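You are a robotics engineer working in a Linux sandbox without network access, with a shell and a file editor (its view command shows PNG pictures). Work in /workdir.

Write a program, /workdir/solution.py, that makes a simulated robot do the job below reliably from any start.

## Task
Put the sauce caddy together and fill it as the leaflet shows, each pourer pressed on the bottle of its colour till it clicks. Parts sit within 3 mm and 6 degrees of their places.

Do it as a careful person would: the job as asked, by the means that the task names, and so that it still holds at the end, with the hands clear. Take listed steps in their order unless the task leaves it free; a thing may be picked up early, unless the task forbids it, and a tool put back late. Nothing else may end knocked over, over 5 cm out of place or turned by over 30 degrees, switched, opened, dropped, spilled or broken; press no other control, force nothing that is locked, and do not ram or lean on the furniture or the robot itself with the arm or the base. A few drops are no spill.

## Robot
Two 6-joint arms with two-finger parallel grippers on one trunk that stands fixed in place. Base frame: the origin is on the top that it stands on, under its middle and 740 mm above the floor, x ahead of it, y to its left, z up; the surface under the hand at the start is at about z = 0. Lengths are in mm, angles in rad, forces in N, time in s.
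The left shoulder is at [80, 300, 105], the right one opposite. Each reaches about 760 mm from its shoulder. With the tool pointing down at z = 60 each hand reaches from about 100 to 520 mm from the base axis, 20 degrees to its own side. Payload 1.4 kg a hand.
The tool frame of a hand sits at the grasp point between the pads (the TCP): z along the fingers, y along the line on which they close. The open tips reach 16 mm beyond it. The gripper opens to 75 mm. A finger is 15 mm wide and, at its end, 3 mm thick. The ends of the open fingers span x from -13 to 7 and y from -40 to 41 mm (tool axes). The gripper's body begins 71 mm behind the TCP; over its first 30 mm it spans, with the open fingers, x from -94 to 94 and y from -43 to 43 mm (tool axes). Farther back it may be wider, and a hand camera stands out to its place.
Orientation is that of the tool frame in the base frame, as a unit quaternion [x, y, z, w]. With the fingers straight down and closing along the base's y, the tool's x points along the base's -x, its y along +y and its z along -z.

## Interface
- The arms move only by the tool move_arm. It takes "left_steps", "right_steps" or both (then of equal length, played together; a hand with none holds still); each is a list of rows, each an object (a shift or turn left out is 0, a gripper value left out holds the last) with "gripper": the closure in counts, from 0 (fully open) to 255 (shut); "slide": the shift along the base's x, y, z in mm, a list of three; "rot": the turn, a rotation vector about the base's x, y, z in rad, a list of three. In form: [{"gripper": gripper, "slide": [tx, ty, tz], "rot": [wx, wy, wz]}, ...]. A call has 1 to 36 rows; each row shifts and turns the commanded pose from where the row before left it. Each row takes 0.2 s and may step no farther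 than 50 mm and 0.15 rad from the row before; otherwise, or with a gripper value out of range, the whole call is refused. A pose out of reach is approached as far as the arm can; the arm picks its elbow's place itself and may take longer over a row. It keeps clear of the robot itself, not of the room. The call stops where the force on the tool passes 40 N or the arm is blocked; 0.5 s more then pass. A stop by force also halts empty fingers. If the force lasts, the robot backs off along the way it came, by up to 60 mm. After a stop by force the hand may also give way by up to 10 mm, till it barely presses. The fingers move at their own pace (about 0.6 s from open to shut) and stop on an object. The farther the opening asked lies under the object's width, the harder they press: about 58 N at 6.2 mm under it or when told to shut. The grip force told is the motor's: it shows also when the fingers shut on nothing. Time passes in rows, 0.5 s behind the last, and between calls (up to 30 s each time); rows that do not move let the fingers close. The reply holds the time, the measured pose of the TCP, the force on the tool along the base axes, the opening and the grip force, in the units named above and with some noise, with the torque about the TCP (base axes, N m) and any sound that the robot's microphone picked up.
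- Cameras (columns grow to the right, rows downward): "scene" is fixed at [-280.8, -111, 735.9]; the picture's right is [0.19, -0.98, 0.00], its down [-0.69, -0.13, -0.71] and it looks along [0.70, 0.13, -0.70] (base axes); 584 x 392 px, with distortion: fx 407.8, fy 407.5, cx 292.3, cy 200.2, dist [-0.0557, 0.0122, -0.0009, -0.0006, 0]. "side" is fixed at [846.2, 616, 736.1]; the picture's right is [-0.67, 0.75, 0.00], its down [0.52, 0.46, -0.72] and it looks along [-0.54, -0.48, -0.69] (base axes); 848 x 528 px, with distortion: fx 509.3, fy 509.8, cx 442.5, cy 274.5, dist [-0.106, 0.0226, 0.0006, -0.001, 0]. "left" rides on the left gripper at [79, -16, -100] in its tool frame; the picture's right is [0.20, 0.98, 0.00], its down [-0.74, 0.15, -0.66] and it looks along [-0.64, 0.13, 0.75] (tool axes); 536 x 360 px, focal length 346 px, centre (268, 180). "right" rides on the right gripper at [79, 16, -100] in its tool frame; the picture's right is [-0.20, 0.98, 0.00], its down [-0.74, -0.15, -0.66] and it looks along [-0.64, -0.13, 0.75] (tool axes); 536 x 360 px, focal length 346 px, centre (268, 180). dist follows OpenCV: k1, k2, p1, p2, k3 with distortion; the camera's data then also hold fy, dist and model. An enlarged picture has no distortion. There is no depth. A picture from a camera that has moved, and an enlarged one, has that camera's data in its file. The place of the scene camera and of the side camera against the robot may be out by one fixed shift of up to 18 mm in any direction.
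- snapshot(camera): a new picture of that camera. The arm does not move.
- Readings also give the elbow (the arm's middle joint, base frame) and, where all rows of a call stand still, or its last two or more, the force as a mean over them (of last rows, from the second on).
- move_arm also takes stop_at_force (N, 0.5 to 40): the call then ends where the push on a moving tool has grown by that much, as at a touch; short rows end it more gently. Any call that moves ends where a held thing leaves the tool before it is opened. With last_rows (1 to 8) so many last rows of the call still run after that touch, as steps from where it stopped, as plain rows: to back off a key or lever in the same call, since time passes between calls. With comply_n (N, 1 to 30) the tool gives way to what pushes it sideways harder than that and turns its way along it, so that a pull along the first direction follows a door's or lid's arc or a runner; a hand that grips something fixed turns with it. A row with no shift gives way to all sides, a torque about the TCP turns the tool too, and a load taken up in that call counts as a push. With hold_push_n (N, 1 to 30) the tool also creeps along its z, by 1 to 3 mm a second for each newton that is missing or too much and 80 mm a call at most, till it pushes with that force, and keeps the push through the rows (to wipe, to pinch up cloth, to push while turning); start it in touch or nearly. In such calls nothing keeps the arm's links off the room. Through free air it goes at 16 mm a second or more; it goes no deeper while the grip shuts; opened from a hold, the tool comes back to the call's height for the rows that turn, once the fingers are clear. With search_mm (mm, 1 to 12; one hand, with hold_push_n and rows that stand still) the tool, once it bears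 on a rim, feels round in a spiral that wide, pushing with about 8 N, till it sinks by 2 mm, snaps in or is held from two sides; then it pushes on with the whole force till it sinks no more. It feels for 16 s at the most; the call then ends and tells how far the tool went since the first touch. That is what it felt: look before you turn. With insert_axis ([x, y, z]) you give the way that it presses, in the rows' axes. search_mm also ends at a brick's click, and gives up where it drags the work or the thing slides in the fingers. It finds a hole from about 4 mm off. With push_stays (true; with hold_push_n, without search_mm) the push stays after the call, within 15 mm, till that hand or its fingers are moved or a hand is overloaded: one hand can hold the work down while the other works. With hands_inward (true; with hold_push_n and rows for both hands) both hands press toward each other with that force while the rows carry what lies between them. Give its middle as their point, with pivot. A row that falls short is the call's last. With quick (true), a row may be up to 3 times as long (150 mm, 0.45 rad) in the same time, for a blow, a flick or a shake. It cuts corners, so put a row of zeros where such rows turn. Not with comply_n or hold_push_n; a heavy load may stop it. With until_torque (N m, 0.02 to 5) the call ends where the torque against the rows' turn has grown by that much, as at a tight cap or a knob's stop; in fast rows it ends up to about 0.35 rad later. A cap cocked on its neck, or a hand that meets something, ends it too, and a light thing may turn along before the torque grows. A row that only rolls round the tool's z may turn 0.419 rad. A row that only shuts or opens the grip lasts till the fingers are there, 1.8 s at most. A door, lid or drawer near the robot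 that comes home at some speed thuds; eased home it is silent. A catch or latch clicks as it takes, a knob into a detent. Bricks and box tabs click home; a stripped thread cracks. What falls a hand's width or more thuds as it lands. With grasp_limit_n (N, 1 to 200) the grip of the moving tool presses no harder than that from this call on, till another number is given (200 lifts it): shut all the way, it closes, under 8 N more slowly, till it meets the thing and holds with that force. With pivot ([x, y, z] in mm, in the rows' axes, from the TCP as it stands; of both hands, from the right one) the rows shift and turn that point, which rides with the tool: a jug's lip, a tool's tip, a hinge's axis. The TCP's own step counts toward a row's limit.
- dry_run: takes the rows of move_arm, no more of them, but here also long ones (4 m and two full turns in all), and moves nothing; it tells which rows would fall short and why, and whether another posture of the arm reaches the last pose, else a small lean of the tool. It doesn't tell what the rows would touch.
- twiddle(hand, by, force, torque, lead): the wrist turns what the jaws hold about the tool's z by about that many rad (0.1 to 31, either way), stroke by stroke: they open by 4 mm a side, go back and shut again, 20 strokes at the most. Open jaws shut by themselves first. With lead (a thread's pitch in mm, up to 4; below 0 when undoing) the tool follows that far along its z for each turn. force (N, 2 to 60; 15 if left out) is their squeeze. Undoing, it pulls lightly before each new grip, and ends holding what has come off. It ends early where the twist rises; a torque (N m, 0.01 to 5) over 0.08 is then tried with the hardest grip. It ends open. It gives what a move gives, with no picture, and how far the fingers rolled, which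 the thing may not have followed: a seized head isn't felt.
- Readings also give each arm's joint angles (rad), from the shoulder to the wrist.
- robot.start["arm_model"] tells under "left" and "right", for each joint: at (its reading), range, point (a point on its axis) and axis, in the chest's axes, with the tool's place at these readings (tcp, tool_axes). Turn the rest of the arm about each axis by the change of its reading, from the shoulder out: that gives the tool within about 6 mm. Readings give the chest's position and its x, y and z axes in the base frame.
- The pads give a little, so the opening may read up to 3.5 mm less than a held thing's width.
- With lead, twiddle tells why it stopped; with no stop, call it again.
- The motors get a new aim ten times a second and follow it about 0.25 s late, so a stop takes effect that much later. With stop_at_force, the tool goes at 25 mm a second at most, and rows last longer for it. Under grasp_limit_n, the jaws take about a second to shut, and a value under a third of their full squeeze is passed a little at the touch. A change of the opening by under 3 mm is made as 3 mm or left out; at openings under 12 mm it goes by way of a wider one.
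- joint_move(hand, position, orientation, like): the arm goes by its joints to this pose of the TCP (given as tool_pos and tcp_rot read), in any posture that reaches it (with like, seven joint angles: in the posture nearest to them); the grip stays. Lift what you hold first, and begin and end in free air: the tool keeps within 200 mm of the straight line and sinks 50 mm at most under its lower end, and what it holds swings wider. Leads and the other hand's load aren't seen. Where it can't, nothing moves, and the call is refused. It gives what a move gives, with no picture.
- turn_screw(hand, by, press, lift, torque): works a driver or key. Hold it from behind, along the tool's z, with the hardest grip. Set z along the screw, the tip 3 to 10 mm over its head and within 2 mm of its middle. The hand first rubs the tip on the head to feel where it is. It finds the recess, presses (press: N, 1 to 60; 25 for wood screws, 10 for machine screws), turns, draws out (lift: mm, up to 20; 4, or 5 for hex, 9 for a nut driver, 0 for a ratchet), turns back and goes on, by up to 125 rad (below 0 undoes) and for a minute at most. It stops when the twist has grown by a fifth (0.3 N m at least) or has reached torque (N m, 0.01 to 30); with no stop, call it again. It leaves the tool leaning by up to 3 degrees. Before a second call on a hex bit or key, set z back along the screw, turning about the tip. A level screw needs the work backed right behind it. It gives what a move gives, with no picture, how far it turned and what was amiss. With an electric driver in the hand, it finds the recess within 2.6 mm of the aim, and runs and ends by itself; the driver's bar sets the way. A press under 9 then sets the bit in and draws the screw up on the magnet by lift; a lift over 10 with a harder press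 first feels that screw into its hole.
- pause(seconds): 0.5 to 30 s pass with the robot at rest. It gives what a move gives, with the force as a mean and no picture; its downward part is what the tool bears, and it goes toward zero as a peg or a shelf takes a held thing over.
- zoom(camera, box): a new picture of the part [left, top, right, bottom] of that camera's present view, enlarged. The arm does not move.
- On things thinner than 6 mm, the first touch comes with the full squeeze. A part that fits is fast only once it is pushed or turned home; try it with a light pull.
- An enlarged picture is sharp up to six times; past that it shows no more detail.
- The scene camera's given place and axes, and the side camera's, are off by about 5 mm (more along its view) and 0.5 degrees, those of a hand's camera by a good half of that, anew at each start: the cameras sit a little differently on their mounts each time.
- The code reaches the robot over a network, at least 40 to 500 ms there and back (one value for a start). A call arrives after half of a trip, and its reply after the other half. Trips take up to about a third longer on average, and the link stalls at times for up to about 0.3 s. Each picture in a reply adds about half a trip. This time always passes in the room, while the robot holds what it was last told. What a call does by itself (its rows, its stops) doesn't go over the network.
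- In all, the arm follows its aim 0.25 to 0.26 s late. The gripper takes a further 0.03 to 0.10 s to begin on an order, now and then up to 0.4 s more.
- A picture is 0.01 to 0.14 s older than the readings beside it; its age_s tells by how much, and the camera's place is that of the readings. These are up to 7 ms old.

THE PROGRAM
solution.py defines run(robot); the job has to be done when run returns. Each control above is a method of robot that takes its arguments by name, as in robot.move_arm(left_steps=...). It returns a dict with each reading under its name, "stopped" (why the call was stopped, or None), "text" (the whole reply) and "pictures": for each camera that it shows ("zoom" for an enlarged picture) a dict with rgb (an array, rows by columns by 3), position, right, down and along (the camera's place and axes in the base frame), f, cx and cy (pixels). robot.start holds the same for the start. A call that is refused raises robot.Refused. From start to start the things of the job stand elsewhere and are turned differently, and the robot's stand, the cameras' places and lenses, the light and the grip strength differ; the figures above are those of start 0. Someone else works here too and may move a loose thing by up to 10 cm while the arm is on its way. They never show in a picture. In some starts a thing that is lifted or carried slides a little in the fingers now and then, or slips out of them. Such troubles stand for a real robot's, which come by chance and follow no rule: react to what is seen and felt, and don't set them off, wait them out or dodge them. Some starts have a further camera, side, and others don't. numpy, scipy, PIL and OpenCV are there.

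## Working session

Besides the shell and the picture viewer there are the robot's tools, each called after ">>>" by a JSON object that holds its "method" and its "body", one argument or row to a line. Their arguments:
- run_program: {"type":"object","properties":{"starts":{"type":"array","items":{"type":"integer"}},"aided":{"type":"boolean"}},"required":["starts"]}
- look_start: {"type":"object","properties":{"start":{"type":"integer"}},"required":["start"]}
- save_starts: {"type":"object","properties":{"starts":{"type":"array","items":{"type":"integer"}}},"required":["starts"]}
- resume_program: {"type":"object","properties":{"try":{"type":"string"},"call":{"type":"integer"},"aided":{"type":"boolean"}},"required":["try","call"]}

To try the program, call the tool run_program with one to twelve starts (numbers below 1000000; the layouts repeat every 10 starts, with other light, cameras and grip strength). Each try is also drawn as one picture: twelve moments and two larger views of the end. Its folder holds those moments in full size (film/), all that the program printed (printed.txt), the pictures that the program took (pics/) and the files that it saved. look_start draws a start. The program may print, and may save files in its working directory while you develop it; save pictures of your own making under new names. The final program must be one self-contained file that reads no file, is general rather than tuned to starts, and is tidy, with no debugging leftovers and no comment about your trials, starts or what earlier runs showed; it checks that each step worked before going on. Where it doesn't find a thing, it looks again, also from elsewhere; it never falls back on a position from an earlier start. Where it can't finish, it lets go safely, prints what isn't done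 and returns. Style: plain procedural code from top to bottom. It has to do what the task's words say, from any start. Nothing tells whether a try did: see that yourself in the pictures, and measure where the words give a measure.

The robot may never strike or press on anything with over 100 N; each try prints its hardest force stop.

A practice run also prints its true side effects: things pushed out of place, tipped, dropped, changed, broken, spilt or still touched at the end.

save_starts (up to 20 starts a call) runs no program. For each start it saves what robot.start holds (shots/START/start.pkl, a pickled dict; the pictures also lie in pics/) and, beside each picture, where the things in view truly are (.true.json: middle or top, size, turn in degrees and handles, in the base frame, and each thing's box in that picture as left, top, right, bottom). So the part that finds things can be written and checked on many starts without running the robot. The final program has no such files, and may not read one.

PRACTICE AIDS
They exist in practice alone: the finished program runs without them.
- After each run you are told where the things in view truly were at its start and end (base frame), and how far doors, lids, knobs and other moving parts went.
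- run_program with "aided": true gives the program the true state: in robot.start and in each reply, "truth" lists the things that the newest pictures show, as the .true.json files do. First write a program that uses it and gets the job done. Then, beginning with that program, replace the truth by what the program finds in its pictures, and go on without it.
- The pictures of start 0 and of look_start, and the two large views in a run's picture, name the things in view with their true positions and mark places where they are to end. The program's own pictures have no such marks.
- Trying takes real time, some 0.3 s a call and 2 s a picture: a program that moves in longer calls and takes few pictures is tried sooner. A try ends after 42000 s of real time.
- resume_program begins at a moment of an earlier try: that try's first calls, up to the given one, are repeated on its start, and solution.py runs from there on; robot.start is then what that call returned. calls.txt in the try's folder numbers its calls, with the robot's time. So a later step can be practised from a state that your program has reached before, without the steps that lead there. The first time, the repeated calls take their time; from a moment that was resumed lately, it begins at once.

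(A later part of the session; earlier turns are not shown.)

```bash
cd /workdir; cat src/f_motion.py src/g_survey.py
```

```text
# ------------------------------------------------------------------ moving

SPARE_TO_TAKE, SPARE_TO_LET_GO = 22, 8  # how much wider than a thing the fingers open


class Setback(Exception):
    """Something did not go as planned; the robot has to look again before it goes on."""


def need(condition, trouble):
    if not condition:
        raise Setback(trouble)


def note_angles(hand, q):
    arm = arms[hand]
    swung = q[0] - arm["q"][0]
    arm.update(posture_of(hand, q, np.sign(swung) if abs(swung) > 0.01 else arm["sides"][0]))


def note(reply):
    """Take in the readings of a reply."""
    rig["reply"] = reply
    rig["sounds"] += str(reply.get("heard", ""))
    for hand in SIDE:
        read = tool_at(hand, np.delete(reply[hand + "_joint angles"], 2))
        read[:3, 3] = reply[hand + "_tool_pos"]
        force = np.array(reply.get(hand + "_mean force", reply[hand + "_force"]))
        arms[hand].update(read=read, opening=reply[hand + "_width"], force=force)
        note_angles(hand, angles_for(hand, read)[0])


def send(hand, poses, **options):
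    """Command the tool through poses, as it reads them. False if it was stopped on the way."""
    arm = arms[hand]
    for first in range(0, len(poses), 36):
        part = np.array([arm["aim"], *poses[first:first + 36]])
        rows = [{"slide": step[:3].tolist(), "rot": step[3:].tolist()} for step in between(part[:-1], part[1:])]
        reply = rig["robot"].move_arm(**{hand + "_steps": rows}, **options)
        note(reply)
        stopped = reply["stopped"] or any("out of reach" in key for key in reply)
        if stopped:
            line = glide(part[0], part[-1], 200) if "row's line" in str(reply["stopped"]) else arm["read"][None]
            arm["aim"] = line[length(line[:, :3, 3] - arm["read"][:3, 3]).argmin()]
        else:
            arm["aim"] = part[-1]
        held = held_by(hand)
        if held and ("left the tool" in str(reply["stopped"]) or arm["opening"] < 3):
            lose(held)
            set_opening(hand, MODELS[held]["grip"] + SPARE_TO_LET_GO)
            raise Setback(f"the {held} slipped out")
        if stopped:
            return False
    return True


def shun(hand):
    """Keep away from the posture at which an arm has just been stopped."""
    arms[hand]["stopped at"].append(landmarks(hand, true_angles(hand, arms[hand])))


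def trim(hand, share):
    """Allow for a share of how far the tool rests from its command; the next move makes it good."""
    arm = arms[hand]
    arm["aim"] = stepped(arm["aim"], share * between(arm["aim"], arm["read"]))


def set_opening(hand, opening, **options):
    counts = int(np.clip(round(255 * (1 - opening / 75)), 0, 255))
    note(rig["robot"].move_arm(**{hand + "_steps": [{"gripper": counts}]}, **options))



def slide_to(hand, T, pace=10.0, rest=0, **options):
    """Move the tool straight to where it truly is at T, by pace mm a row, and rest for some rows."""
    arm = arms[hand]
    goal = tool_at(hand, reading_for(hand, angles_for(hand, inv(base_of(hand)) @ T)[0]))
    step = between(arm["aim"], goal)
    count = int(max(length(step[:3]), 250 * length(step[3:])) / pace) + 1
    return send(hand, [*glide(arm["aim"], goal, count + 1)[1:]] + rest * [goal], **options)


def settle(hand, T, tolerance, points=None, tries=5):
    """Trim the command until the given points of the tool frame are within tolerance of where T puts them."""
    points = np.zeros((1, 3)) if points is None else points
    for attempt in range(tries + 1):
        off = length((apply(pose_of(hand), points) - apply(T, points)) * (1, 1, 0.6)).max()
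        if off < tolerance or attempt == tries:
            return off
        trim(hand, min(0.6, 1.5 / off))
        slide_to(hand, T)


def obstacles(hand, ignore=(), other_angles=None):
    """Every solid that an arm has to keep clear of."""
    other = OTHER[hand]
    bulk = np.array([[-44, 0, -95, 66], [-22, 0, -35, 62], [80, 0, -108, 40]], float)
    centres, radii = arm_balls(other, true_angles(other, arms[other]) if other_angles is None else other_angles, bulk)
    solids = [cylinder(r, -r, r, shift(*centre)) for centre, r in zip(centres, radii)]
    names = [name for name in rests_on if name not in ignore and name not in carried_by(hand)]
    return solids + STAND + FEET + rig["unknown"] + solids_of(names)


def tool_cover(hand):
    """The balls that cover a hand and what it carries."""
    back = inv(pose_of(hand))
    loads = [apply(back @ pose_of(name), MODELS[name]["skin"]) for name in carried_by(hand)]
    return np.vstack([hand_balls(hand, arms[hand]["opening"])] + [np.c_[load, np.ones(len(load))] for load in loads])


def room(hand, angles, tool_balls, solids, enough=45.0):
    """For each posture, the least gap between the arm and the table, the solids or itself."""
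    centres, radii = arm_balls(hand, angles, tool_balls)
    upper, links = len(LINK_BALLS[0]), sum(map(len, LINK_BALLS))
    own = length(centres[:, :upper, None] - centres[:, None, links::3]) - radii[:upper, None] - radii[links::3]
    points, sizes = centres[:, upper - 2:].reshape(-1, 3), np.tile(radii[upper - 2:], len(angles))
    gaps = points[:, 2] - sizes
    gaps = np.minimum(gaps + 6 * ((gaps > 2) & (sizes < 3.5)), enough)  # fingertips may come close to the table
    low, high = points.min(0), points.max(0)
    for solid in solids:
        middle, extent = solid[0][:3, 3], abs(solid[0][:3, :3]) @ solid[1] + enough
        if (middle - extent < high + 46).all() and (middle + extent > low - 46).all():
            near = np.flatnonzero(points[:, 2] - sizes < middle[2] + extent[2])
            near = near[(abs(points[near, :2] - middle[:2]) < extent[:2] + sizes[near, None]).all(1)]
            gaps[near] = np.minimum(gaps[near], distance(points[near], solid) - sizes[near])
    gaps = np.minimum(gaps.reshape(len(angles), -1).min(1), own.min((1, 2)))
    if arms[hand]["stopped at"]:
        closeness = np.exp(-(cdist(landmarks(hand, angles), arms[hand]["stopped at"]) / 50) ** 2).sum(1)
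        gaps = np.minimum(gaps, 2.8 / (closeness + 1e-3))
    return gaps


def freedom(hand, angles):
    """How many degrees the nearest joint is from its end."""
    read = angles - belief[hand, "offset"]
    return np.degrees(np.minimum(read - LOWEST, HIGHEST - read).min(-1))


def solve(hand, T):
    """The true angles for a tool pose, and the margin that is left in degrees or mm of reach."""
    angles, reach = angles_for(hand, inv(base_of(hand)) @ T)
    return angles, np.minimum(freedom(hand, angles), reach)


def landmarks(hand, angles):
    """Coordinates in which the distance between two postures is about the way that the hand goes."""
    return np.concatenate([tool_at(hand, angles)[..., :3, 3], angles * (150, 100, 100, 100, 100, 80)], -1)



def waypoints(hand, start, goal, width, grips):
    """Random postures round the way between two, mostly above it. A load is upright in them, or leans to gain height."""
    count, ends = 900, tool_at(hand, np.array([start, goal]))
    share = np.clip(chance.uniform(-0.3, 1.3, (count, 1)), 0, 1)
    angles = start + share * (goal - start)
    angles[:, 5] += chance.normal(0, 0.25 * width, count) * (goal[5] - start[5])
    poses, scale = tool_at(hand, angles), chance.uniform(0.1, 1, (count, 1)) * width
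    places = poses[:, :3, 3] + scale * (chance.normal(size=(count, 3)) * (70, 70, 50) + (0, 0, 80))
    outwards = np.cross(places - (60, 300 * SIDE[hand], 0), (0, 0, 1))
    turns = scale * chance.normal(size=(count, 3)) * (0.05, 0.05, 0.4)
    turns += outwards / length(outwards)[:, None] * np.clip((places[:, 2:] - 90) / 400, 0, 0.5) * chance.uniform(0, 1.3, (count, 1))
    for grip in grips:
        turns += np.cross((poses @ grip)[:, :3, 2], (0, 0, 1))
    poses = from_step(np.c_[np.zeros((count, 3)), turns]) @ poses
    poses[:, :3, 3] = places
    exits = [shift(0, 0, up) @ ends @ shift(0, 0, -back) for up, back in grid((0, 40, 90), (0, 50))[1:]]
    angles, reach = angles_for(hand, np.concatenate(exits + [poses]))
    return angles[np.minimum(freedom(hand, angles), reach) > 3]


def way_out(hand, angles, gaps_at, gap):
    """Corners of a short way from a posture to one with a gap round it; it never comes nearer to anything."""
    corners, strides = [angles], np.arange(1, 13)
    for _ in range(3):
        here, tool = gaps_at(corners[-1][None])[0], tool_at(hand, corners[-1])
        if here > gap:
            break
        moves = np.vstack([(0, 0, 1, 0, 0, 0), np.r_[-tool[:3, 2], 0, 0, 0], chance.normal(size=(60, 6)) + (0, 0, 0.5, 0, 0, 0)])
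        poses = from_step(moves * (0, 0, 0, 0.008, 0.008, 0.015)) @ tool
        poses[:, :3, 3] = tool[:3, 3] + 7 * moves[:, :3] / length(moves[:, :3])[:, None]
        ways = corners[-1] + strides[:, None] * (angles_for(hand, poses)[0] - corners[-1])[:, None]
        gaps = gaps_at(ways.reshape(-1, 6)).reshape(len(moves), -1)
        gaps[freedom(hand, ways) < min(2, freedom(hand, corners[-1]) - 0.1)] = -np.inf
        scores = np.minimum(gaps, gap + 4) - 0.1 * strides
        scores[np.minimum.accumulate(gaps, 1) < here - 0.3] = -np.inf
        if scores.max() > here:
            corners.append(ways.reshape(-1, 6)[scores.argmax()])
    return corners


def plan_path(hand, goal, gap):
    """Corners of a way to a posture that keeps a gap to everything and a load upright, or None."""
    start, cover, solids = true_angles(hand, arms[hand]), tool_cover(hand), obstacles(hand)
    grips = [belief[name] for name in rests_on if rests_on[name] == hand]
    most_lean = [max(0.4, lean(tool_at(hand, np.array([start, goal])) @ grip).max() + 0.1) for grip in grips]

    def gaps_at(angles):
        gaps = room(hand, angles, cover, solids, gap + 5)
        for grip, most in zip(grips, most_lean):
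            gaps[lean(tool_at(hand, angles) @ grip) > most] = -np.inf
        return gaps

    def snag(a, b):
        """The tightest posture between two if it is too tight, else None."""
        way = np.linspace(a, b, int(length(landmarks(hand, a) - landmarks(hand, b)) / 10) + 3)
        for part in (way[1::3], way):
            gaps = gaps_at(part)
            if gaps.min() < least:
                return part[gaps.argmin()]
        return None

    leaving, arriving = (way_out(hand, end, gaps_at, gap) for end in (start, goal))
    ends = np.array([leaving[-1], arriving[-1]])
    least = min(gap, gaps_at(ends).min() - 1)
    if least < 2:
        return None
    if snag(*ends) is None:
        return leaving + arriving[::-1]
    for width, count in ((1.0, 200), (1.6, 350), (2.2, 500)):
        nodes = waypoints(hand, *ends, width, grips)[:count]
        nodes = np.vstack([ends, nodes[gaps_at(nodes) > least]])
        marks = landmarks(hand, nodes)
        spans, cleared = cdist(marks, marks) + 1e-6, np.zeros((len(nodes), len(nodes)), bool)
        cost, risk = 80 + spans + (width - 1) * spans ** 2 / 200, np.zeros(spans.shape)
        for _ in range(150):
            total, before = dijkstra(cost + risk * ~cleared, indices=1, return_predecessors=True)
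            if np.isinf(total[0]):
                break
            route = [0]
            while route[-1] != 1:
                route.append(before[route[-1]])
            for a, b in zip(route, route[1:]):
                tight = None if cleared[a, b] else snag(nodes[a], nodes[b])
                if tight is not None:
                    cost[a, b] = cost[b, a] = np.inf
                    away = length(marks - landmarks(hand, tight))
                    risk += 100 * np.exp(-(away[:, None] + away - spans) / 25)  # for links that pass near it
                    break
                cleared[a, b] = cleared[b, a] = True
            else:
                return leaving + list(nodes[route[1:-1]]) + arriving[::-1]
    return None


def travel(hand, goal):
    """Take an arm to a posture by a free way. False if there is none or the arm was stopped."""
    arm = arms[hand]
    corners = plan_path(hand, goal, 18) or plan_path(hand, goal, 12) or plan_path(hand, goal, 7)
    if corners is None:
        return False
    trim(hand, 0.7)
    corners = [angles_for(hand, arm["aim"])[0]] + [reading_for(hand, corner) for corner in corners[1:]]
    pace, poses = (28 if carried_by(hand) else 42), []
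    for a, b in zip(corners, corners[1:]):
        steps = between(*np.stack([tool_at(hand, np.linspace(a, b, 21))[k:k + 20] for k in (0, 1)]))
        cruise = 20 * max(length(steps[:, :3]).max(), 340 * length(steps[:, 3:]).max()) / pace
        rows = np.arange(int(cruise) + 3)
        speeds = np.minimum(1, np.minimum((rows + 1) / 2, (len(rows) - rows) / 2.5 - 0.1))
        poses += list(tool_at(hand, a + (np.cumsum(speeds) / speeds.sum())[:, None] * (b - a)))
    arrived = send(hand, poses)
    trim(hand, 0.5)
    if not arrived:
        shun(hand)
    return arrived




def is_parked(hand):
    return length(true_angles(hand, arms[hand]) - PARKED[hand]) < 0.15


def park(hand):
    """Fold an arm out of the way, unless it holds something."""
    if not held_by(hand) and not is_parked(hand):
        need(any(travel(hand, PARKED[hand]) for _ in range(4)), f"the {hand} arm found no way back")


def view_of(hand, points, near, far, gap, earlier=()):
    """Move an empty hand to where its camera best sees the points, unlike in earlier views, and take a picture."""
    if held_by(hand):
        return None
    park(OTHER[hand])
    count = 600
    targets = points[chance.integers(len(points), size=count)]
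    offset = targets - (60, 300 * SIDE[hand], 0)
    azimuth = np.arctan2(offset[:, 1], offset[:, 0]) + chance.uniform(-1.1, 1.1, count)
    cameras = pointing(azimuth, chance.uniform(-0.2, 0.6, count)) @ rot(X, chance.normal(0, 0.15, count)) @ rig["eyes"][hand]
    rays = np.c_[chance.uniform(-0.3, 0.3, count), chance.uniform(-0.35, 0, count), np.ones(count)]
    rays *= chance.uniform(near, far, (count, 1)) / length(rays)[:, None]
    cameras[:, :3, 3] = targets - (cameras[:, :3, :3] @ rays[..., None])[..., 0]
    angles, margin = solve(hand, cameras @ inv(rig["eyes"][hand]))
    angles = angles[margin > 6][:100]
    if len(angles):
        angles = angles[room(hand, angles, tool_cover(hand), obstacles(hand)) > gap][:30]
    scores = []
    for option in angles:
        picture = planned_picture(hand, rig["shots"][hand])
        picture["arms"][hand].update(posture_of(hand, reading_for(hand, option), 0))
        novelty = min([length(option - view["arms"][hand]["q"]) for view in earlier if view["camera"] == hand] + [1])
        scores.append(in_sight(picture, points).mean() * (0.3 + novelty) / (1 + 0.08 * length(option - arms[hand]["q"])))
    for k in np.argsort(scores)[::-1][:3]:
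        if scores[k] > 0 and travel(hand, angles[k]):
            return take_picture(hand)
    return None


# ------------------------------------------------------------------ finding everything

SMALL = BOTTLES + POURERS + POTS[::-1]
TILES = grid((40, 330, 620), (-170, 240), [30])


def over_the_table(height):
    """Where things that are not found may stand."""
    return box((-300, -600, 0), (900, 700, height))


def begin(robot):
    for record in (rig, arms, belief, rests_on):
        record.clear()
    shots = robot.start["pictures"]
    rig.update(robot=robot, shots=shots, fixed=[camera for camera in ("scene", "side") if camera in shots],
               eyes={camera: given_pose(shot) for camera, shot in shots.items()},
               casts={camera: np.median(tones(shot["rgb"])[..., :2], (0, 1)) for camera, shot in shots.items()},
               sounds="", clicked=set(), doubtful=set(), **{"last seen": {}})
    for hand in SIDE:
        q = np.delete(robot.start[hand + "_joint angles"], 2)
        arms[hand] = dict(posture_of(hand, q, 0), **{"seen at": q, "stopped at": []})
    note(robot.start)
    for hand in SIDE:
        arms[hand]["aim"] = arms[hand]["read"]
        rig["eyes"][hand] = inv(arms[hand]["read"]) @ rig["eyes"][hand]
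    forget()


def forget():
    """Know nothing of the table, and only roughly how the arms and cameras err."""
    rig["unknown"] = [over_the_table(100)]
    doubt_the_rig()
    for name in MODELS:
        put(name, None, NOWHERE, np.zeros(6))
    rack()


def draw_back(hand):
    """Leave the first pose up and towards the shoulder, where nothing can stand, and park."""
    tool = pose_of(hand)
    inwards = (60, 300 * SIDE[hand]) - tool[:2, 3]
    slide_to(hand, shift(*inwards * (1 - 210 / length(inwards)), 150 - tool[2, 3]) @ tool, 35)
    park(hand)


def overviews():
    pictures = [take_picture(camera, np.array([350.0, 0, 0]), 3000) for camera in rig["fixed"]]
    return [picture for picture in pictures if picture]


def tiles():
    pictures = [take_picture(camera, middle, 190) for camera in rig["fixed"] for middle in TILES]
    return [picture for picture in pictures if picture]


def further_view(hand, pictures, near=None):
    """A hand's picture of what the pictures show least of: of the whole table, or near a pose."""
    spots = TABLE[::23 if near is None else 2] + (0, 0, 20)
    reach = length(spots[:, :2] - (60, 300 * SIDE[hand]))
    spots = spots[(reach < 620) & (abs(spots[:, 1] - 50) < 370) & (spots[:, 0] > -100) if near is None
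                  else length(spots[:, :2] - near[:2, 3]) < 110]
    spots = spots[np.min([distance(spots, solid) for solid in STAND + solids_of(rests_on)], 0) > 13]
    if not len(spots):
        return None
    looks = sum(in_sight(picture, spots) * (1.0 if picture["camera"] in SIDE else 0.4) for picture in pictures)
    return view_of(hand, spots[looks <= np.percentile(looks, 25)], 280 if near is None else 200, 480, 25, pictures)


def find_all(names, pictures, views):
    """Search for those of the things that are lost; while one is missing, look from somewhere else. Gives those not found."""
    for attempt in range(views + 1):
        least = FITS + 0.13 - 0.07 * attempt / views
        missing = [name for name in names if is_lost(name) and rests_on[name] is None and not search(name, pictures, least)]
        if not missing or attempt == views:
            return missing
        near = rig["last seen"].get(missing[0]) if attempt < views - 1 else None
        for hand in SIDE:
            pictures += filter(None, [further_view(hand, pictures, near)])


def calibrate():
    """Learn the errors of the arms and cameras from many views of the caddy; gives the pictures."""
    found = {name: pose_of(name) for name in ("caddy", "holder")}
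    fixed, views = close_ups(["caddy"]) + close_ups(["holder"] + BOARDS), []
    for hand in SIDE:
        for count in range(9):
            rim = apply(pose_of("caddy"), MODELS["caddy"]["edges"][0][::4])
            picture = view_of(hand, rim, *((330, 480) if count < 2 else (220, 430)), 35 if count < 2 else 20, views)
            if picture:
                views.append(picture)
                observe("caddy", picture)
    park("right")
    # One by one the views were good enough to steer by; now weigh them all together.
    doubt_the_rig()
    for name, pose in found.items():
        put(name, None, pose, on_table(20, 5))
    rack()
    for name in found:
        confirm(name, fixed)
    adjust(["caddy"], fixed + views, None)
    for spread in ((2.5, 1), (1, 0.4)):
        if label_side(fixed + views) < 0:
            put("caddy", None, pose_of("caddy") @ rot(Z, np.pi), on_table(20, 5))
        adjust([*found, *BOARDS], fixed + views, spread)
    shares = [observe(name, picture) for picture in fixed for name in ("caddy", "handle board")]
    say('AGREE', shares)
    need(sum(share is not None and share < FITS for share in shares) < 2, "the cameras disagree")
    return fixed + views


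def survey():
    """Find every thing and calibrate the arms and cameras on them."""
    for hand in SIDE:
        park(hand)
    forget()
    pictures = overviews()
    need(find_leaflet(pictures) or find_leaflet(tiles() + [take_picture(hand) for hand in SIDE]), "the leaflet was not found")
    missing = find_all(["caddy", "holder"], pictures, 3)
    need(not missing, "not found: " + ", ".join(missing))
    pictures = calibrate() + tiles()
    place_leaflet(pose_of("leaflet"), pictures)
    for hand in ("right", "right", "left", "left"):
        pictures += filter(None, [further_view(hand, pictures)])
    missing = find_all(SMALL, pictures, 4)
    need(not missing, "not found: " + ", ".join(missing))
    rig["unknown"] = []
```

```bash
cd /workdir; cat src/h_plan.py
```

```text
# ------------------------------------------------------------------ choosing grasps and places

DETOUR = 2.5  # what it costs to handle a thing once more


def misplacement(name):
    """How far a part is from its place, as a share of what is allowed."""
    carrier, place = PLACES[name]
    if rests_on[name] != carrier:
        return np.inf
    if name in POURERS:
        return 0.0 if name in rig["clicked"] else np.inf
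    offs = to_step(inv(place @ MODELS[name]["turns"]) @ belief[name])
    off = offs[length(offs[:, 3:]).argmin()]
    return max(length(off[:3]) / 3, np.degrees(length(off[3:] if name in BOARDS else off[3:5])) / 6)


def unfinished(share=1.0):
    return [name for name in PLACES if misplacement(name) > share]


def loose_things():
    return [name for name in SMALL if rests_on[name] is None and not is_lost(name)]


def backed_off(name, tools, way=45):
    """Where the tool comes from to take a thing, and goes to after letting go."""
    return shift(0, 0, way) @ tools if "profile" in MODELS[name] else tools @ shift(0, 0, -way)


def clear_height(name, carrier):
    """How far a thing has to rise to be free of what it rests on."""
    return {None: 0, "holder": 12, "caddy": 40}.get(carrier, 11)


def strain(tools, margin, gap):
    """What it costs to work near the ends of the joints, near other things, or with a leaning tool."""
    cost = (5 / np.maximum(margin, 0.1)) ** 2 + (3 / np.maximum(gap, 0.1)) ** 2 + (4 - 4 * lean(tools) / np.pi) ** 2
    return np.where((margin > 1.5) & (gap > 1), cost, np.inf)


def grade(hand, ways, opening, solids):
    """The cost of each way; the last axis before the poses runs along a way."""
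    angles, margin = solve(hand, ways)
    margin = margin.min(-1)
    gap, reached = np.zeros(margin.shape), margin > 1.5
    if reached.any():
        gaps = room(hand, angles[reached].reshape(-1, 6), hand_balls(hand, opening), solids, 15)
        gap[reached] = gaps.reshape(reached.sum(), -1).min(1)
    return strain(ways[..., 0, :, :], margin, gap)


def ways_at(name, carrier, pose, grips):
    """For each like-looking turn of a thing and each grip: the tool at it, backed off, and with it lifted free."""
    tools = pose @ MODELS[name]["turns"][:, None] @ grips
    return np.stack([tools, backed_off(name, tools), shift(0, 0, clear_height(name, carrier) + 10) @ tools], -3)


def grade_at(hand, name, carrier, pose, spare, ignore, grips=None):
    """The cost of each turn and grip with which a hand may take or leave a thing at a pose."""
    model = MODELS[name]
    ways = ways_at(name, carrier, pose, model["grasps"] if grips is None else grips)
    solids = obstacles(hand, [name, *carried_by(name), *ignore], PARKED[OTHER[hand]])
    return grade(hand, ways, min(75, model["grip"] + spare), solids), ways


def spare_on(carrier):
    return SPARE_TO_TAKE if carrier in (None, "holder") else SPARE_TO_LET_GO + 2



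def arm_work(starts, goals):
    """What it costs to swing an arm from each of some postures to each of others."""
    return 0.1 * cdist(starts, goals)


def best_transfer(name, carrier, place, ignore=(), hands=SIDE):
    """The cheapest way for one hand to bring a thing to a place on a carrier: cost, hand, both ways and the grasp."""
    best = (np.inf, None, None, None, None)
    for hand in hands:
        taking, take_ways = grade_at(hand, name, rests_on[name], pose_of(name), spare_on(rests_on[name]), ignore)
        usable = np.flatnonzero(taking.min(0) < best[0])
        if not len(usable):
            continue
        grasps = MODELS[name]["grasps"][usable]
        leaving, leave_ways = grade_at(hand, name, carrier, pose_of(carrier) @ place, SPARE_TO_LET_GO, ignore, grasps)
        for k, grasp in enumerate(grasps):
            takes, leaves = take_ways[:, usable[k]], leave_ways[:, k]
            totals = taking[:, usable[k], None] + leaving[:, k] + arm_work(solve(hand, takes[:, 0])[0], solve(hand, leaves[:, 0])[0])
            first, last = np.unravel_index(totals.argmin(), totals.shape)
            if totals[first, last] < best[0]:
                best = (totals[first, last], hand, takes[first], leaves[last], grasp)
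    return best


def blockers(hand, ways, opening, names):
    """Those of the things that the hand comes too near to on its ways."""
    angles = solve(hand, ways)[0].reshape(-1, 6)
    balls = hand_balls(hand, opening)
    centres, radii = arm_balls(hand, angles, balls)
    points, sizes = centres.reshape(-1, 3), np.tile(radii, len(angles))
    return [name for name in names if min((distance(points, solid) - sizes).min() for solid in solids_of([name])) < 6]


def free_spots(name, count, keep_out=()):
    """Places in the middle of the table with room round them, and away from the given points."""
    spots = np.c_[chance.uniform(130, 470, 3000), chance.uniform(-240, 260, 3000), np.full(3000, 15)]
    solids = STAND + solids_of([other for other in rests_on if other != name and rests_on[other] not in SIDE])
    gaps = np.min([distance(spots, solid) for solid in solids], 0)
    if len(keep_out):
        gaps = np.minimum(gaps, cdist(spots[:, :2], keep_out[:, :2]).min(1) - 10)
    spots = spots[np.argsort(-np.minimum(gaps, 70), kind="stable")[:min(count, (gaps > 40).sum())]]
    return shift(spots[:, 0], spots[:, 1], 0)


def best_stopover(name, keep_out=()):
    """The place on the table that a thing is best brought to on its way to the caddy: cost and pose."""
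    carrier, place = PLACES[name]
    spots = free_spots(name, 40, keep_out)
    if not len(spots):
        return np.inf, None
    legs = []
    for on, pose, spare in ((rests_on[name], pose_of(name), spare_on(rests_on[name])),
                            (carrier, final_pose(name), SPARE_TO_LET_GO)):
        legs.append([grade_at(hand, name, on, pose, spare, ())[0].min(0) for hand in SIDE])
    there = np.array([[grade_at(hand, name, None, spot, SPARE_TO_TAKE, (), MODELS[name]["grasps"])[0].min(0)
                       for hand in SIDE] for spot in spots[:14]])
    costs = (there + legs[0]).min((1, 2)) + np.minimum((there + legs[1]).min((1, 2)), 20)
    return costs.min(), spots[costs.argmin()]


def final_pose(name):
    """Where a part is to end, as the caddy now stands."""
    carrier, place = PLACES[name]
    return (final_pose(carrier) if carrier in PLACES else pose_of(carrier)) @ place


def swept(name, goal):
    """Poses of a thing that slides to a goal, and the points that it passes."""
    poses = glide(pose_of(name), goal, 9)
    parts = [name] + carried_by(name)
    skin = np.vstack([apply(inv(pose_of(name)) @ pose_of(part), MODELS[part]["skin"]) for part in parts])
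    return poses, apply(poses, skin).reshape(-1, 3)


def best_drag(name, goal):
    """The cheapest way to slide a thing to a goal: cost, hand, grasp, and the loose things that are in the way."""
    poses, points = swept(name, goal)
    parts, loose, model = [name] + carried_by(name), loose_things(), MODELS[name]
    fixed = STAND + solids_of([other for other in rests_on if other not in parts + loose])
    gaps = np.min([distance(points, solid) for solid in fixed], 0).reshape(len(poses), -1).min(1)
    best = (np.inf, None, None, [])
    if gaps[1:].min() < min(15, gaps[0] - 1):
        return best
    under = [other for other in loose if distance(points, cylinder(22, 0, 200, pose_of(other))).min() < 14]
    tools = poses[::2] @ model["grasps"][:, None]
    ways = np.concatenate([tools, backed_off(name, tools[:, [0, -1]])], 1)
    opening = model["grip"] + SPARE_TO_TAKE
    for hand in SIDE:
        costs = grade(hand, ways, opening, obstacles(hand, parts + loose, PARKED[OTHER[hand]]))
        costs += grade(hand, ways[:, [0, -2]], opening, solids_of(carried_by(name))) / 2
        for k in np.argsort(costs)[:6]:
            if costs[k] < best[0]:
                others = sorted({*under, *blockers(hand, ways[k], opening, loose)})
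                if costs[k] + DETOUR * len(others) < best[0]:
                    best = (costs[k] + DETOUR * len(others), hand, model["grasps"][k], others)
    return best


@contextmanager
def supposing(poses):
    """Think things over as if some stood at other poses."""
    kept = dict(belief), dict(rests_on)
    belief.update(poses)
    try:
        yield
    finally:
        belief.update(kept[0])
        rests_on.update(kept[1])


def rehearse(caddy_pose, holder_pose, limit=np.inf):
    """What the whole job would cost with the caddy and the holder at these poses."""
    with supposing({"caddy": caddy_pose}):
        total = 0.0 if np.allclose(holder_pose, pose_of("holder")) else best_drag("holder", holder_pose)[0]
        belief["holder"] = holder_pose
        for name in unfinished():
            carrier, place = PLACES[name]
            if total > limit:
                break
            cost = best_transfer(name, carrier, place, loose_things())[0]
            if name not in BOARDS and cost > DETOUR:
                leaving = [grade_at(hand, name, carrier, final_pose(name), SPARE_TO_LET_GO, loose_things())[0] for hand in SIDE]
                cost = min(cost, np.min(leaving) + DETOUR + 1)
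            total += cost
            rests_on[name], belief[name] = carrier, place
    return total


def reach_costs(caddy_poses):
    """A quick estimate of rehearse for many poses of the caddy: it only minds the joints and the caddy's own parts."""
    back, built, total = inv(pose_of("caddy")), list(MODELS["caddy"]["solids"]), 0
    for name in PLACES:
        model, place, options = MODELS[name], back @ final_pose(name), []
        ways = ways_at(name, PLACES[name][0], place, model["grasps"])[::2 if "profile" in model else 1]
        for hand in SIDE if misplacement(name) > 1 else []:
            taking = grade_at(hand, name, rests_on[name], pose_of(name), SPARE_TO_TAKE, loose_things() + ["caddy"])[0].min(0)
            taking = taking if name in BOARDS else np.minimum(taking, DETOUR + 1)
            balls = hand_balls(hand, model["grip"] + SPARE_TO_LET_GO)
            points = apply(ways[:, :, 0], balls[:, :3])
            gaps = np.min([distance(points.reshape(-1, 3), solid) for solid in built], 0).reshape(points.shape[:-1])
            gaps = (np.minimum(gaps, points[..., 2]) - balls[:, 3]).min(-1)
            fit = (gaps > 1) & (taking < np.inf)
            margin = solve(hand, caddy_poses[:, None, None] @ ways[fit][:, ::2])[1].min(-1)
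            costs = strain(ways[fit][:, 0], margin, gaps[fit]) + np.broadcast_to(taking, fit.shape)[fit]
            options.append(costs.min(1, initial=np.inf))
        total = total + (np.minimum(*options) if options else 0)
        built += [(place @ frame, half, is_round) for frame, half, is_round in model["solids"]]
    return total


def far_from(pose, home):
    step = between(home, pose)
    return length(step[:2]) > 38 or abs(step[5]) > 0.4


def choose_holder_pose():
    """The pose of the holder, its own if that will do, at which every board in it can be taken."""
    def taking(pose):
        with supposing({"holder": pose}):
            return 3 * sum(min(grade_at(hand, board, "holder", pose_of(board), SPARE_TO_TAKE, loose_things())[0].min()
                               for hand in SIDE) for board in carried_by("holder"))

    here = pose_of("holder")
    with supposing({"caddy": NOWHERE}):
        best = (taking(here) - DETOUR, here)
        for dx, dy, turn in grid((-20, -35, -55, -75, -95), (0, 15, -15, 40, -40), (0, 0.3, -0.3)):
            pose = shift(dx, dy, 0) @ here @ rot(Z, turn)
            cost = np.hypot(dx, dy) / 50 + abs(turn) + DETOUR * far_from(pose, here)
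            for further in (taking, lambda pose: best_drag("holder", pose)[0]):
                cost += further(pose) if cost < best[0] else 0
            if cost < best[0]:
                best = (cost, pose)
    return best[1]


def choose_caddy_pose(holder_pose):
    """The pose of the caddy, its own if that will do, at which it is easiest to put together and fill."""
    here, count = pose_of("caddy"), 700
    offsets = chance.normal(size=(count, 2)) * 80 + np.clip(((320, 30) - here[:2, 3]) / 2, -70, 70)
    turns = np.clip(chance.normal(0, 1, count), -2.6, 2.6)
    poses = shift(offsets[:, 0], offsets[:, 1], 0) @ here @ rot(Z, turns)
    poses = poses[(poses[:, 0, 3] > 200) & (abs(poses[:, 1, 3] - 20) < max(240, abs(here[1, 3] - 20)))]
    steps = between(here, poses)
    efforts = length(steps[:, :2]) / 100 + abs(steps[:, 5])
    spots = np.reshape([pose_of(name)[:3, 3] for name in loose_things()], (-1, 3))
    passed = np.array([apply(inv(glide(here, pose, 7)), spots) for pose in poses])
    crowd = (length(np.maximum(abs(passed[..., :2]) - (93, 64), 0)).min(1) < 36).sum(1)
    with supposing({"holder": holder_pose}):
        estimates = reach_costs(poses) + efforts + DETOUR * crowd
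    best, tried = (rehearse(here, holder_pose) - 2 * DETOUR, here), 0
    for k in np.argsort(estimates):
        if estimates[k] >= best[0] or tried == 6:
            break
        dragging = best_drag("caddy", poses[k])[0] + efforts[k]
        if dragging < np.inf:
            cost = dragging + rehearse(poses[k], holder_pose, best[0] - dragging)
            best, tried = min(best, (cost, poses[k]), key=lambda option: option[0]), tried + (best[0] < np.inf)
    return best[1]
```

```bash
cd /workdir; cat src/i_skills.py src/z_run.py
```

```text
# ------------------------------------------------------------------ checking things

def unsettle(name, factor=1.0):
    """Allow for a thing having shifted unseen, in the ways that what it rests on leaves free."""
    carrier, pose = rests_on[name], belief[name]
    if carrier in SIDE:
        doubt(name, factor * sigmas((0.6, 0.1, 0.6), (0.1, 0.7, 0.1)), inv(pose))
    elif name in BOARDS:
        doubt(name, factor * sigmas((0.7, 0.2, 0.4), (0.5, 0.4, 0.2)))
    elif carrier in BOTTLES:
        doubt(name, factor * sigmas(0.4, (0.7, 0.7, 0)) * (name not in rig["clicked"]))
    else:
        doubt(name, factor * on_table(1, 0.5 if name not in SMALL else 1.5 * (lean(pose) > 1), pose))


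def check(name, pictures):
    """Whether a thing is about where it is believed to be; None if the pictures can't tell.

    While it fits poorly it is given ever more leeway, and the best fit is kept.
    """
    before = remember()
    best = (0.0, before)
    for level, factor in enumerate((0.2, 1.5, 5, 12)):
        recall(before)
        unsettle(name, factor)
        share = confirm(name, pictures)
        if share is None:
            return None
        if share - 0.04 * level > max(best[0], FITS - 0.02):
            best = (share - 0.04 * level, remember())
        if best[0] > FITS_WELL - 0.04 * level:
            break
    recall(best[1])
    return best[0] > 0


def look(hand, names, thorough=False):
    """Check things with a hand's camera, and with the others too if need be. True if none of them is amiss."""
    pictures = [take_picture(hand)]
    if thorough:
        pictures += close_ups(names) + ([] if is_parked(OTHER[hand]) else [take_picture(OTHER[hand])])
    amiss = set()
    for name in names:
        verdict = check(name, pictures)
        if not verdict and not thorough:
            verdict = check(name, pictures + close_ups([name]))
        if verdict is not None and not verdict:
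            amiss.add(name)
    rig["doubtful"] |= amiss
    return not amiss



def closer_view(hand, name):
    """A picture of a thing from near by."""
    return view_of(hand, apply(pose_of(name), MODELS[name]["skin"]), 170, 380, 30)


# ------------------------------------------------------------------ handling things

def take_hold(name, hand, grasp, squeeze):
    """Close a hand on a thing; the grasp is the tool's pose in the thing's frame."""
    carrier, width = rests_on[name], MODELS[name]["grip"]
    park(OTHER[hand])
    set_opening(hand, min(75, width + spare_on(carrier)))
    need(travel(hand, solve(hand, backed_off(name, pose_of(name) @ grasp))[0]), f"no way to the {name}")
    unsettle(name)
    need(look(hand, [other for other in (carrier, name) if other], name in BOARDS), f"the {name} is not where it was")
    slide_to(hand, backed_off(name, pose_of(name) @ grasp))
    reached = slide_to(hand, pose_of(name) @ grasp, 5, stop_at_force=12)
    if reached:
        settle(hand, pose_of(name) @ grasp, 0.6)
        set_opening(hand, 0, grasp_limit_n=squeeze)
    else:
        shun(hand)
    say('gripped', name, 'width', arms[hand]['opening'], 'force', rig['reply'][hand + '_grasp_force'])
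    if not (reached and width - 5 < arms[hand]["opening"] < width + 3):
        rig["doubtful"].add(name)
        let_go(name, hand, width)
        raise Setback(f"the fingers missed the {name}")


def let_go(name, hand, width):
    set_opening(hand, min(75, width + spare_on(rests_on[name])))
    slide_to(hand, backed_off(name, pose_of(hand)), 8)


def pick_up(name, hand, tool, grasp, height):
    """Take a thing with the tool at this pose, and lift it."""
    turn = inv(pose_of(name)) @ tool @ inv(grasp)
    take_hold(name, hand, turn @ grasp, 40 if name in BOTTLES + POTS else 200)
    off = to_step(grasp @ inv(pose_of(hand)) @ pose_of(name) @ turn) * (1, 0, 1, 0, 1, 0)
    put(name, hand, inv(grasp) @ from_step(off), sigmas((0.6, 0.5, 0.6), (0.3, 0.3, 0.4)))
    need(slide_to(hand, shift(0, 0, height) @ pose_of(hand), 6), f"the {name} did not come up")


def tool_over(name, carrier, place, height, aside=(0, 0)):
    """The pose of the tool that has the thing in it this high above a place on a carrier."""
    return shift(*aside, height) @ pose_of(carrier) @ place @ inv(belief[name])


def height_over(name, carrier, place):
    return pose_of(name)[2, 3] - (pose_of(carrier) @ place)[2, 3]


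def steady(name, carrier, place, height, tries=5, aside=(0, 0)):
    """Trim the command until the foot of a held thing is right above its place. Gives what is left, in tolerances."""
    skin, tolerance = MODELS[name]["skin"], 0.4 if name in BOARDS else 0.5 if name in POURERS else 0.7
    foot = apply(belief[name], skin[skin[:, 2] == 0])
    return settle(rests_on[name], tool_over(name, carrier, place, height, aside), tolerance, foot, tries) / tolerance


def line_up(name, carrier, place, height, aside=(0, 0), looks=4):
    """Hold a thing above its place, and correct until the cameras see it there."""
    hand, names = rests_on[name], keys_of(carrier)[::-1] + [name] + carried_by(name)
    for other in names:
        unsettle(other, 1 if other == name else 0.5)
    for attempt in range(looks):
        need(look(hand, names, carrier is not None), f"the {name} or its place is not where it was")
        if attempt and steady(name, carrier, place, height, 0, aside) < 1.5:
            return
        need(slide_to(hand, tool_over(name, carrier, place, height, aside), 5), f"the {name} met something")
        steady(name, carrier, place, height, 5, aside)


def feel_down(name, carrier, place, heights, aside, limit):
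    """Lower a held thing step by step, keeping it over its place. False once the push on it has grown by the limit."""
    hand, pushes = rests_on[name], []
    for height in heights:
        trim(hand, np.array([0.5, 0.5, 0, 0.5, 0.5, 0.5]))
        moved = slide_to(hand, tool_over(name, carrier, place, height, aside), rest=2)
        pushes.append(arms[hand]["force"][2])
        relative(' feel', name, carrier, place)
        if not moved or pushes[-1] > max(0, pushes[0]) + limit:
            return False
    return True


def lead_in(name, carrier, place):
    """Carry a thing to its place and lower it till it is a few mm short of its seat.

    Where it comes to bear on a rim, it is lifted and tried again a little to the side.
    """
    hand, clear, snug = rests_on[name], clear_height(name, carrier), name in BOARDS or carrier in BOTTLES
    outwards = pose_of("caddy")[:2, 1] * (0 if carrier is None or name in BOARDS else -8 if name in POTS else 8)
    need(travel(hand, solve(hand, tool_over(name, carrier, place, clear + 14, outwards))[0]), f"no way for the {name}")
    for attempt in range(12):
        play = (0.6 if name in BOARDS else 0.85) * np.sqrt(max(attempt - 1, 0))
        aside = play * np.array([np.cos(2.4 * attempt), np.sin(2.4 * attempt)])
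        line_up(name, carrier, place, clear + 6, aside, 3 if snug else 1)
        relative('lined', name, carrier, place)
        if feel_down(name, carrier, place, clear + np.arange(4, -6.5, -1.3) if snug else [], aside, 3.5 + 0.2 * attempt):
            slide_to(hand, tool_over(name, carrier, place, 4, aside), 5, stop_at_force=7)
        relative('lowered', name, carrier, place)
        if height_over(name, carrier, place) < 7:
            return
        slide_to(hand, tool_over(name, carrier, place, clear + 8, aside), 5)
        if attempt % 3 == 0:
            closer_view(OTHER[hand], name)
    raise Setback(f"the {name} does not go in")


def press_on(name, carrier, place):
    """Press a pourer straight onto its bottle till it clicks, and ease off the way it came. True if it clicked."""
    hand = rests_on[name]
    arm = arms[hand]
    start, aims = arm["read"], [arm["aim"]]
    while "snap" not in rig["sounds"] and arm["force"][2] < 35 and len(aims) < 30:
        stray = between(arm["read"], start) * (0.5, 0.5, 0, 0.6, 0.6, 0.6)
        aims.append(stepped(arm["aim"], stray - (0, 0, 2 if arm["force"][2] < 28 else 1, 0, 0, 0)))
        moved = send(hand, 3 * aims[-1:])
        relative('press %d' % len(aims), name, carrier, place)
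        if not moved:
            return "snap" in rig["sounds"]
    send(hand, aims[-2::-1] + 2 * aims[:1])
    relative('eased', name, carrier, place)
    return "snap" in rig["sounds"]


def set_down(name, carrier, place):
    """Lower a held thing the last few mm onto its seat, let go, and see that it stays."""
    hand = rests_on[name]
    if carrier == "caddy" and name not in BOARDS:
        slide_to(hand, tool_over(name, carrier, place, 2.5), 3, stop_at_force=6)
        line_up(name, carrier, place, 2.5, looks=1)
        slide_to(hand, tool_over(name, carrier, place, 0.5), 2, stop_at_force=6)
        steady(name, carrier, place, 0.5)
    else:
        slide_to(hand, tool_over(name, carrier, place, -1.5 if name in BOARDS else -0.7), 2, stop_at_force=6)
    relative('seated', name, carrier, place)
    off = to_step(inv(pose_of(carrier) @ place) @ pose_of(name))
    put(name, carrier, place if name in BOARDS else place @ shift(*off[:2], 0), np.zeros(6))
    for other in keys_of(name):
        unsettle(other, 0.5 if other == "caddy" else 1)
    let_go(name, hand, arms[hand]["opening"] + 1)
    need(look(hand, keys_of(name)[::-1] + carried_by(name), carrier is not None), f"the {name} did not stay")
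    relative('placed', name, carrier, place)


def nearest_turn(name, carrier, place):
    """A place for a round thing, turned as the thing now is."""
    return place @ rot(Z, heading(inv(pose_of(carrier) @ place) @ pose_of(name)))


def fasten(name, bottle, place):
    """Click a held pourer onto its bottle; then lift the bottle a little by it and set it back in the middle of its cell."""
    hand = rests_on[name]
    if not press_on(name, bottle, place):
        slide_to(hand, tool_over(name, bottle, place, 25), 4)
        unsettle(bottle, 3)
        raise Setback(f"the {name} did not click")
    rig["clicked"].add(name)
    put(bottle, hand, belief[name] @ inv(PLACES[name][1]), sigmas((0.7, 0.7, 0.7), (0.7, 0.7, 0)))
    put(name, bottle, PLACES[name][1], sigmas(0.2, 0.2))
    set_down(bottle, "caddy", nearest_turn(bottle, *PLACES[bottle]))


def deliver(name, carrier, place):
    """Bring the thing in a hand to a place on a carrier, turned as suits the arm best."""
    hand = rests_on[name]
    costs, ways = grade_at(hand, name, carrier, pose_of(carrier) @ place, SPARE_TO_LET_GO, (), inv(belief[name])[None])
    costs = costs[:, 0] + arm_work(solve(hand, ways[:, 0, 0])[0], true_angles(hand, arms[hand])[None])[:, 0]
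    need(costs.min() < np.inf, f"the {name} can't be set down as it is held")
    place = place @ MODELS[name]["turns"][costs.argmin()]
    rig["sounds"] = ""
    lead_in(name, carrier, place)
    if carrier in BOTTLES:
        fasten(name, carrier, place)
    else:
        set_down(name, carrier, place)


def transfer(name, carrier, place):
    cost, hand, take, _, grasp = best_transfer(name, carrier, place)
    need(cost < np.inf, f"the {name} is out of reach")
    say('plan', name, hand, 'cost %.1f tilt %.0f' % (cost, 180 - np.degrees(lean(grasp))), grasp[:3, 3])
    in_its_cell = name not in BOARDS and carrier == rests_on[name] == "caddy" and length((place - belief[name])[:3, 3]) < 10
    pick_up(name, hand, take[0], grasp, 2.5 if in_its_cell else clear_height(name, rests_on[name]) + 10)
    if in_its_cell:
        set_down(name, carrier, nearest_turn(name, carrier, place))
    else:
        deliver(name, carrier, place)


def put_aside(name, keep_out=()):
    spot = best_stopover(name, keep_out)[1]
    need(spot is not None, f"no room for the {name}")
    transfer(name, None, spot)


def hand_points(hand, ways, opening):
    """The low points of an arm on its ways."""
    points = arm_balls(hand, solve(hand, ways)[0].reshape(-1, 6), hand_balls(hand, opening))[0].reshape(-1, 3)
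    return points[points[:, 2] < 150]


def drag(name, goal):
    """Slide the caddy or the holder over the table, after clearing its way."""
    cost, hand, grasp, others = best_drag(name, goal)
    need(cost < np.inf, f"the {name} can't be moved")
    poses, passed = swept(name, goal)
    say('plan drag', name, hand, 'cost %.1f' % cost, others, between(pose_of(name), goal) * [1, 1, 1, 57, 57, 57])
    for other in others:
        put_aside(other, np.vstack([passed, hand_points(hand, poses @ grasp, 30)]))
    take_hold(name, hand, grasp, 200)
    grip = inv(pose_of(name)) @ pose_of(hand)
    arrived = all(slide_to(hand, shift(0, 0, 1) @ pose @ grip, 8) for pose in glide(pose_of(name), goal, 7)[1:])
    put(name, None, upright(pose_of(hand) @ inv(grip)), on_table(1.5, 1.5))
    let_go(name, hand, MODELS[name]["grip"])
    need(look(hand, [name], True) and arrived, f"the {name} did not follow")


# ------------------------------------------------------------------ the job

def put_down(name):
    """Get rid of a held thing: a board goes back into the holder, the rest onto the table."""
    if name in BOARDS:
        return deliver(name, "holder", IN_HOLDER[name])
    spots = free_spots(name, 20)
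    costs = [grade_at(rests_on[name], name, None, spot, SPARE_TO_TAKE, (), inv(belief[name])[None])[0].min() for spot in spots]
    need(len(spots), f"no room for the {name}")
    return deliver(name, None, spots[np.argmin(costs)])


def advance(name):
    """Take the next step that brings a part to its place."""
    carrier, place = PLACES[name]
    for hand in SIDE:
        held = held_by(hand)
        if held:
            ready = held == name or held == carrier
            fits = ready and grade_at(hand, held, PLACES[held][0], final_pose(held), SPARE_TO_LET_GO, (), inv(belief[held])[None])[0].min() < np.inf
            return deliver(held, *PLACES[held]) if fits else put_down(held)
    need(not is_lost(name) and not is_lost(carrier), f"the {name} or its place was not found")
    cost = best_transfer(name, carrier, place)[0]
    if cost > DETOUR:
        free_cost, hand, take, leave, _ = best_transfer(name, carrier, place, loose_things())
        if free_cost + DETOUR < cost:
            ways, opening = np.stack([take, leave]), MODELS[name]["grip"] + SPARE_TO_TAKE
            others = blockers(hand, ways, opening, [other for other in loose_things() if other != name])
            if others and free_cost + DETOUR * len(others) < cost:
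                return put_aside(others[0], hand_points(hand, ways, opening))
        if name not in BOARDS:
            relay_cost, spot = best_stopover(name)
            if relay_cost + DETOUR / 2 < cost:
                return transfer(name, None, spot)
    if cost == np.inf:
        rig["doubtful"].add(name)
        arrange()
    return transfer(name, carrier, place)


def still_there(name, pictures):
    """Check a thing, and if it seems to be gone, again from near by."""
    verdict = check(name, pictures)
    if verdict or verdict is None and name not in rig["doubtful"]:
        return True
    views = close_ups([name])
    for hand in sorted(SIDE, key=lambda hand: -SIDE[hand] * pose_of(name)[1, 3]):
        views += filter(None, [closer_view(hand, name)])
        if check(name, views):
            return True
    pictures += views
    return False


def recover():
    """Find out how things stand after a setback."""
    for hand in SIDE:
        raised = shift(0, 0, 50) @ pose_of(hand)
        if raised[2, 3] < 220 and solve(hand, raised)[1] > 1:
            slide_to(hand, raised)
    for hand in SIDE:
        park(hand)
    pictures = tiles() + [take_picture(hand) for hand in SIDE]
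    for name in MODELS:
        if name != "leaflet" and not is_lost(name) and (rests_on[name] is None or name in rig["doubtful"]):
            if not still_there(name, pictures) and rests_on[name] not in SIDE and name not in rig["clicked"]:
                lose(name)
    rig["doubtful"].clear()
    rig["unknown"] = [over_the_table(160 if is_lost("handle board") else 100)]
    find_all(["caddy", "holder"] + BOARDS + SMALL, pictures, 4)
    rig["unknown"] = []


def keep_trying(amiss, step):
    """Repeat a step till little is amiss, and look again after each setback."""
    trouble, shaken = "it did not come right", False
    for attempt in range(12):
        try:
            if shaken:
                recover()
            shaken = False
            if amiss() < (0.5 if attempt < 3 else 0.6 if attempt < 6 else 0.9):
                return
            step()
        except (Setback, rig["robot"].Refused) as setback:
            say('SETBACK', setback)
            trouble, shaken = str(setback), True
    raise Setback(trouble)


def slide_over(name, goal):
    keep_trying(lambda: length(between(pose_of(name), goal) * (1, 1, 0, 0, 0, 100)) / 20, lambda: drag(name, goal))


def arrange():
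    """Slide the caddy and the holder to where the rest of the job is in reach, if they are not there."""
    holder_pose = choose_holder_pose()
    slide_over("caddy", choose_caddy_pose(holder_pose))
    slide_over("holder", holder_pose)


def fit(name):
    keep_trying(lambda: misplacement(name), lambda: advance(name))


def inspect():
    """Look at the filled caddy from several sides. Gives the parts that are not well in their places."""
    for hand in SIDE:
        park(hand)
    pictures = close_ups(["caddy", *PLACES])
    points = np.vstack([apply(pose_of(name), MODELS[name]["skin"][::3]) for name in PLACES])
    for hand in ("right", "right", "left", "left"):
        pictures += filter(None, [view_of(hand, points, 200, 380, 30, pictures)])
    for name in ["caddy", *PLACES]:
        unsettle(name, 0.5)
        check(name, pictures)
    return unfinished(0.65)


def assemble():
    for hand in SIDE:
        draw_back(hand)
    try:
        survey()
    except Setback as setback:
        say('SETBACK', setback)
        survey()
    holder_home = pose_of("holder")
    with suppress(Setback):
        arrange()
    for name in PLACES:
        fit(name)
        if name in POURERS:
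            fit(PLACES[name][0])
        if name == BOARDS[-1] and far_from(pose_of("holder"), holder_home):
            with suppress(Setback):
                slide_over("holder", holder_home)
    for _ in range(3):
        astray = inspect()
        say('INSPECT', astray, np.array([3 * misplacement(name) for name in PLACES]))
        if not astray:
            break
        for name in astray:
            fit(name)


def withdraw(hand):
    """Set down what a hand may still hold, and park it."""
    troubles = Setback, rig["robot"].Refused
    with suppress(*troubles):
        if held_by(hand):
            put_down(held_by(hand))
    with suppress(*troubles):
        held = held_by(hand)
        if held:
            slide_to(hand, shift(0, 0, -pose_of(held)[2, 3] - 10) @ pose_of(hand), 5, stop_at_force=6)
            put(held, None, pose_of(held), on_table(5))
            let_go(held, hand, arms[hand]["opening"])
    with suppress(*troubles):
        park(hand)


def run(robot):
    begin(robot)
    try:
        assemble()
    except (Setback, robot.Refused) as trouble:
        print("Gave up:", trouble)
    for hand in sorted(SIDE, key=lambda hand: not held_by(hand)):
        withdraw(hand)
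    print("Not done: " + ", ".join(unfinished()) if unfinished() else "The caddy is put together and filled.")
```

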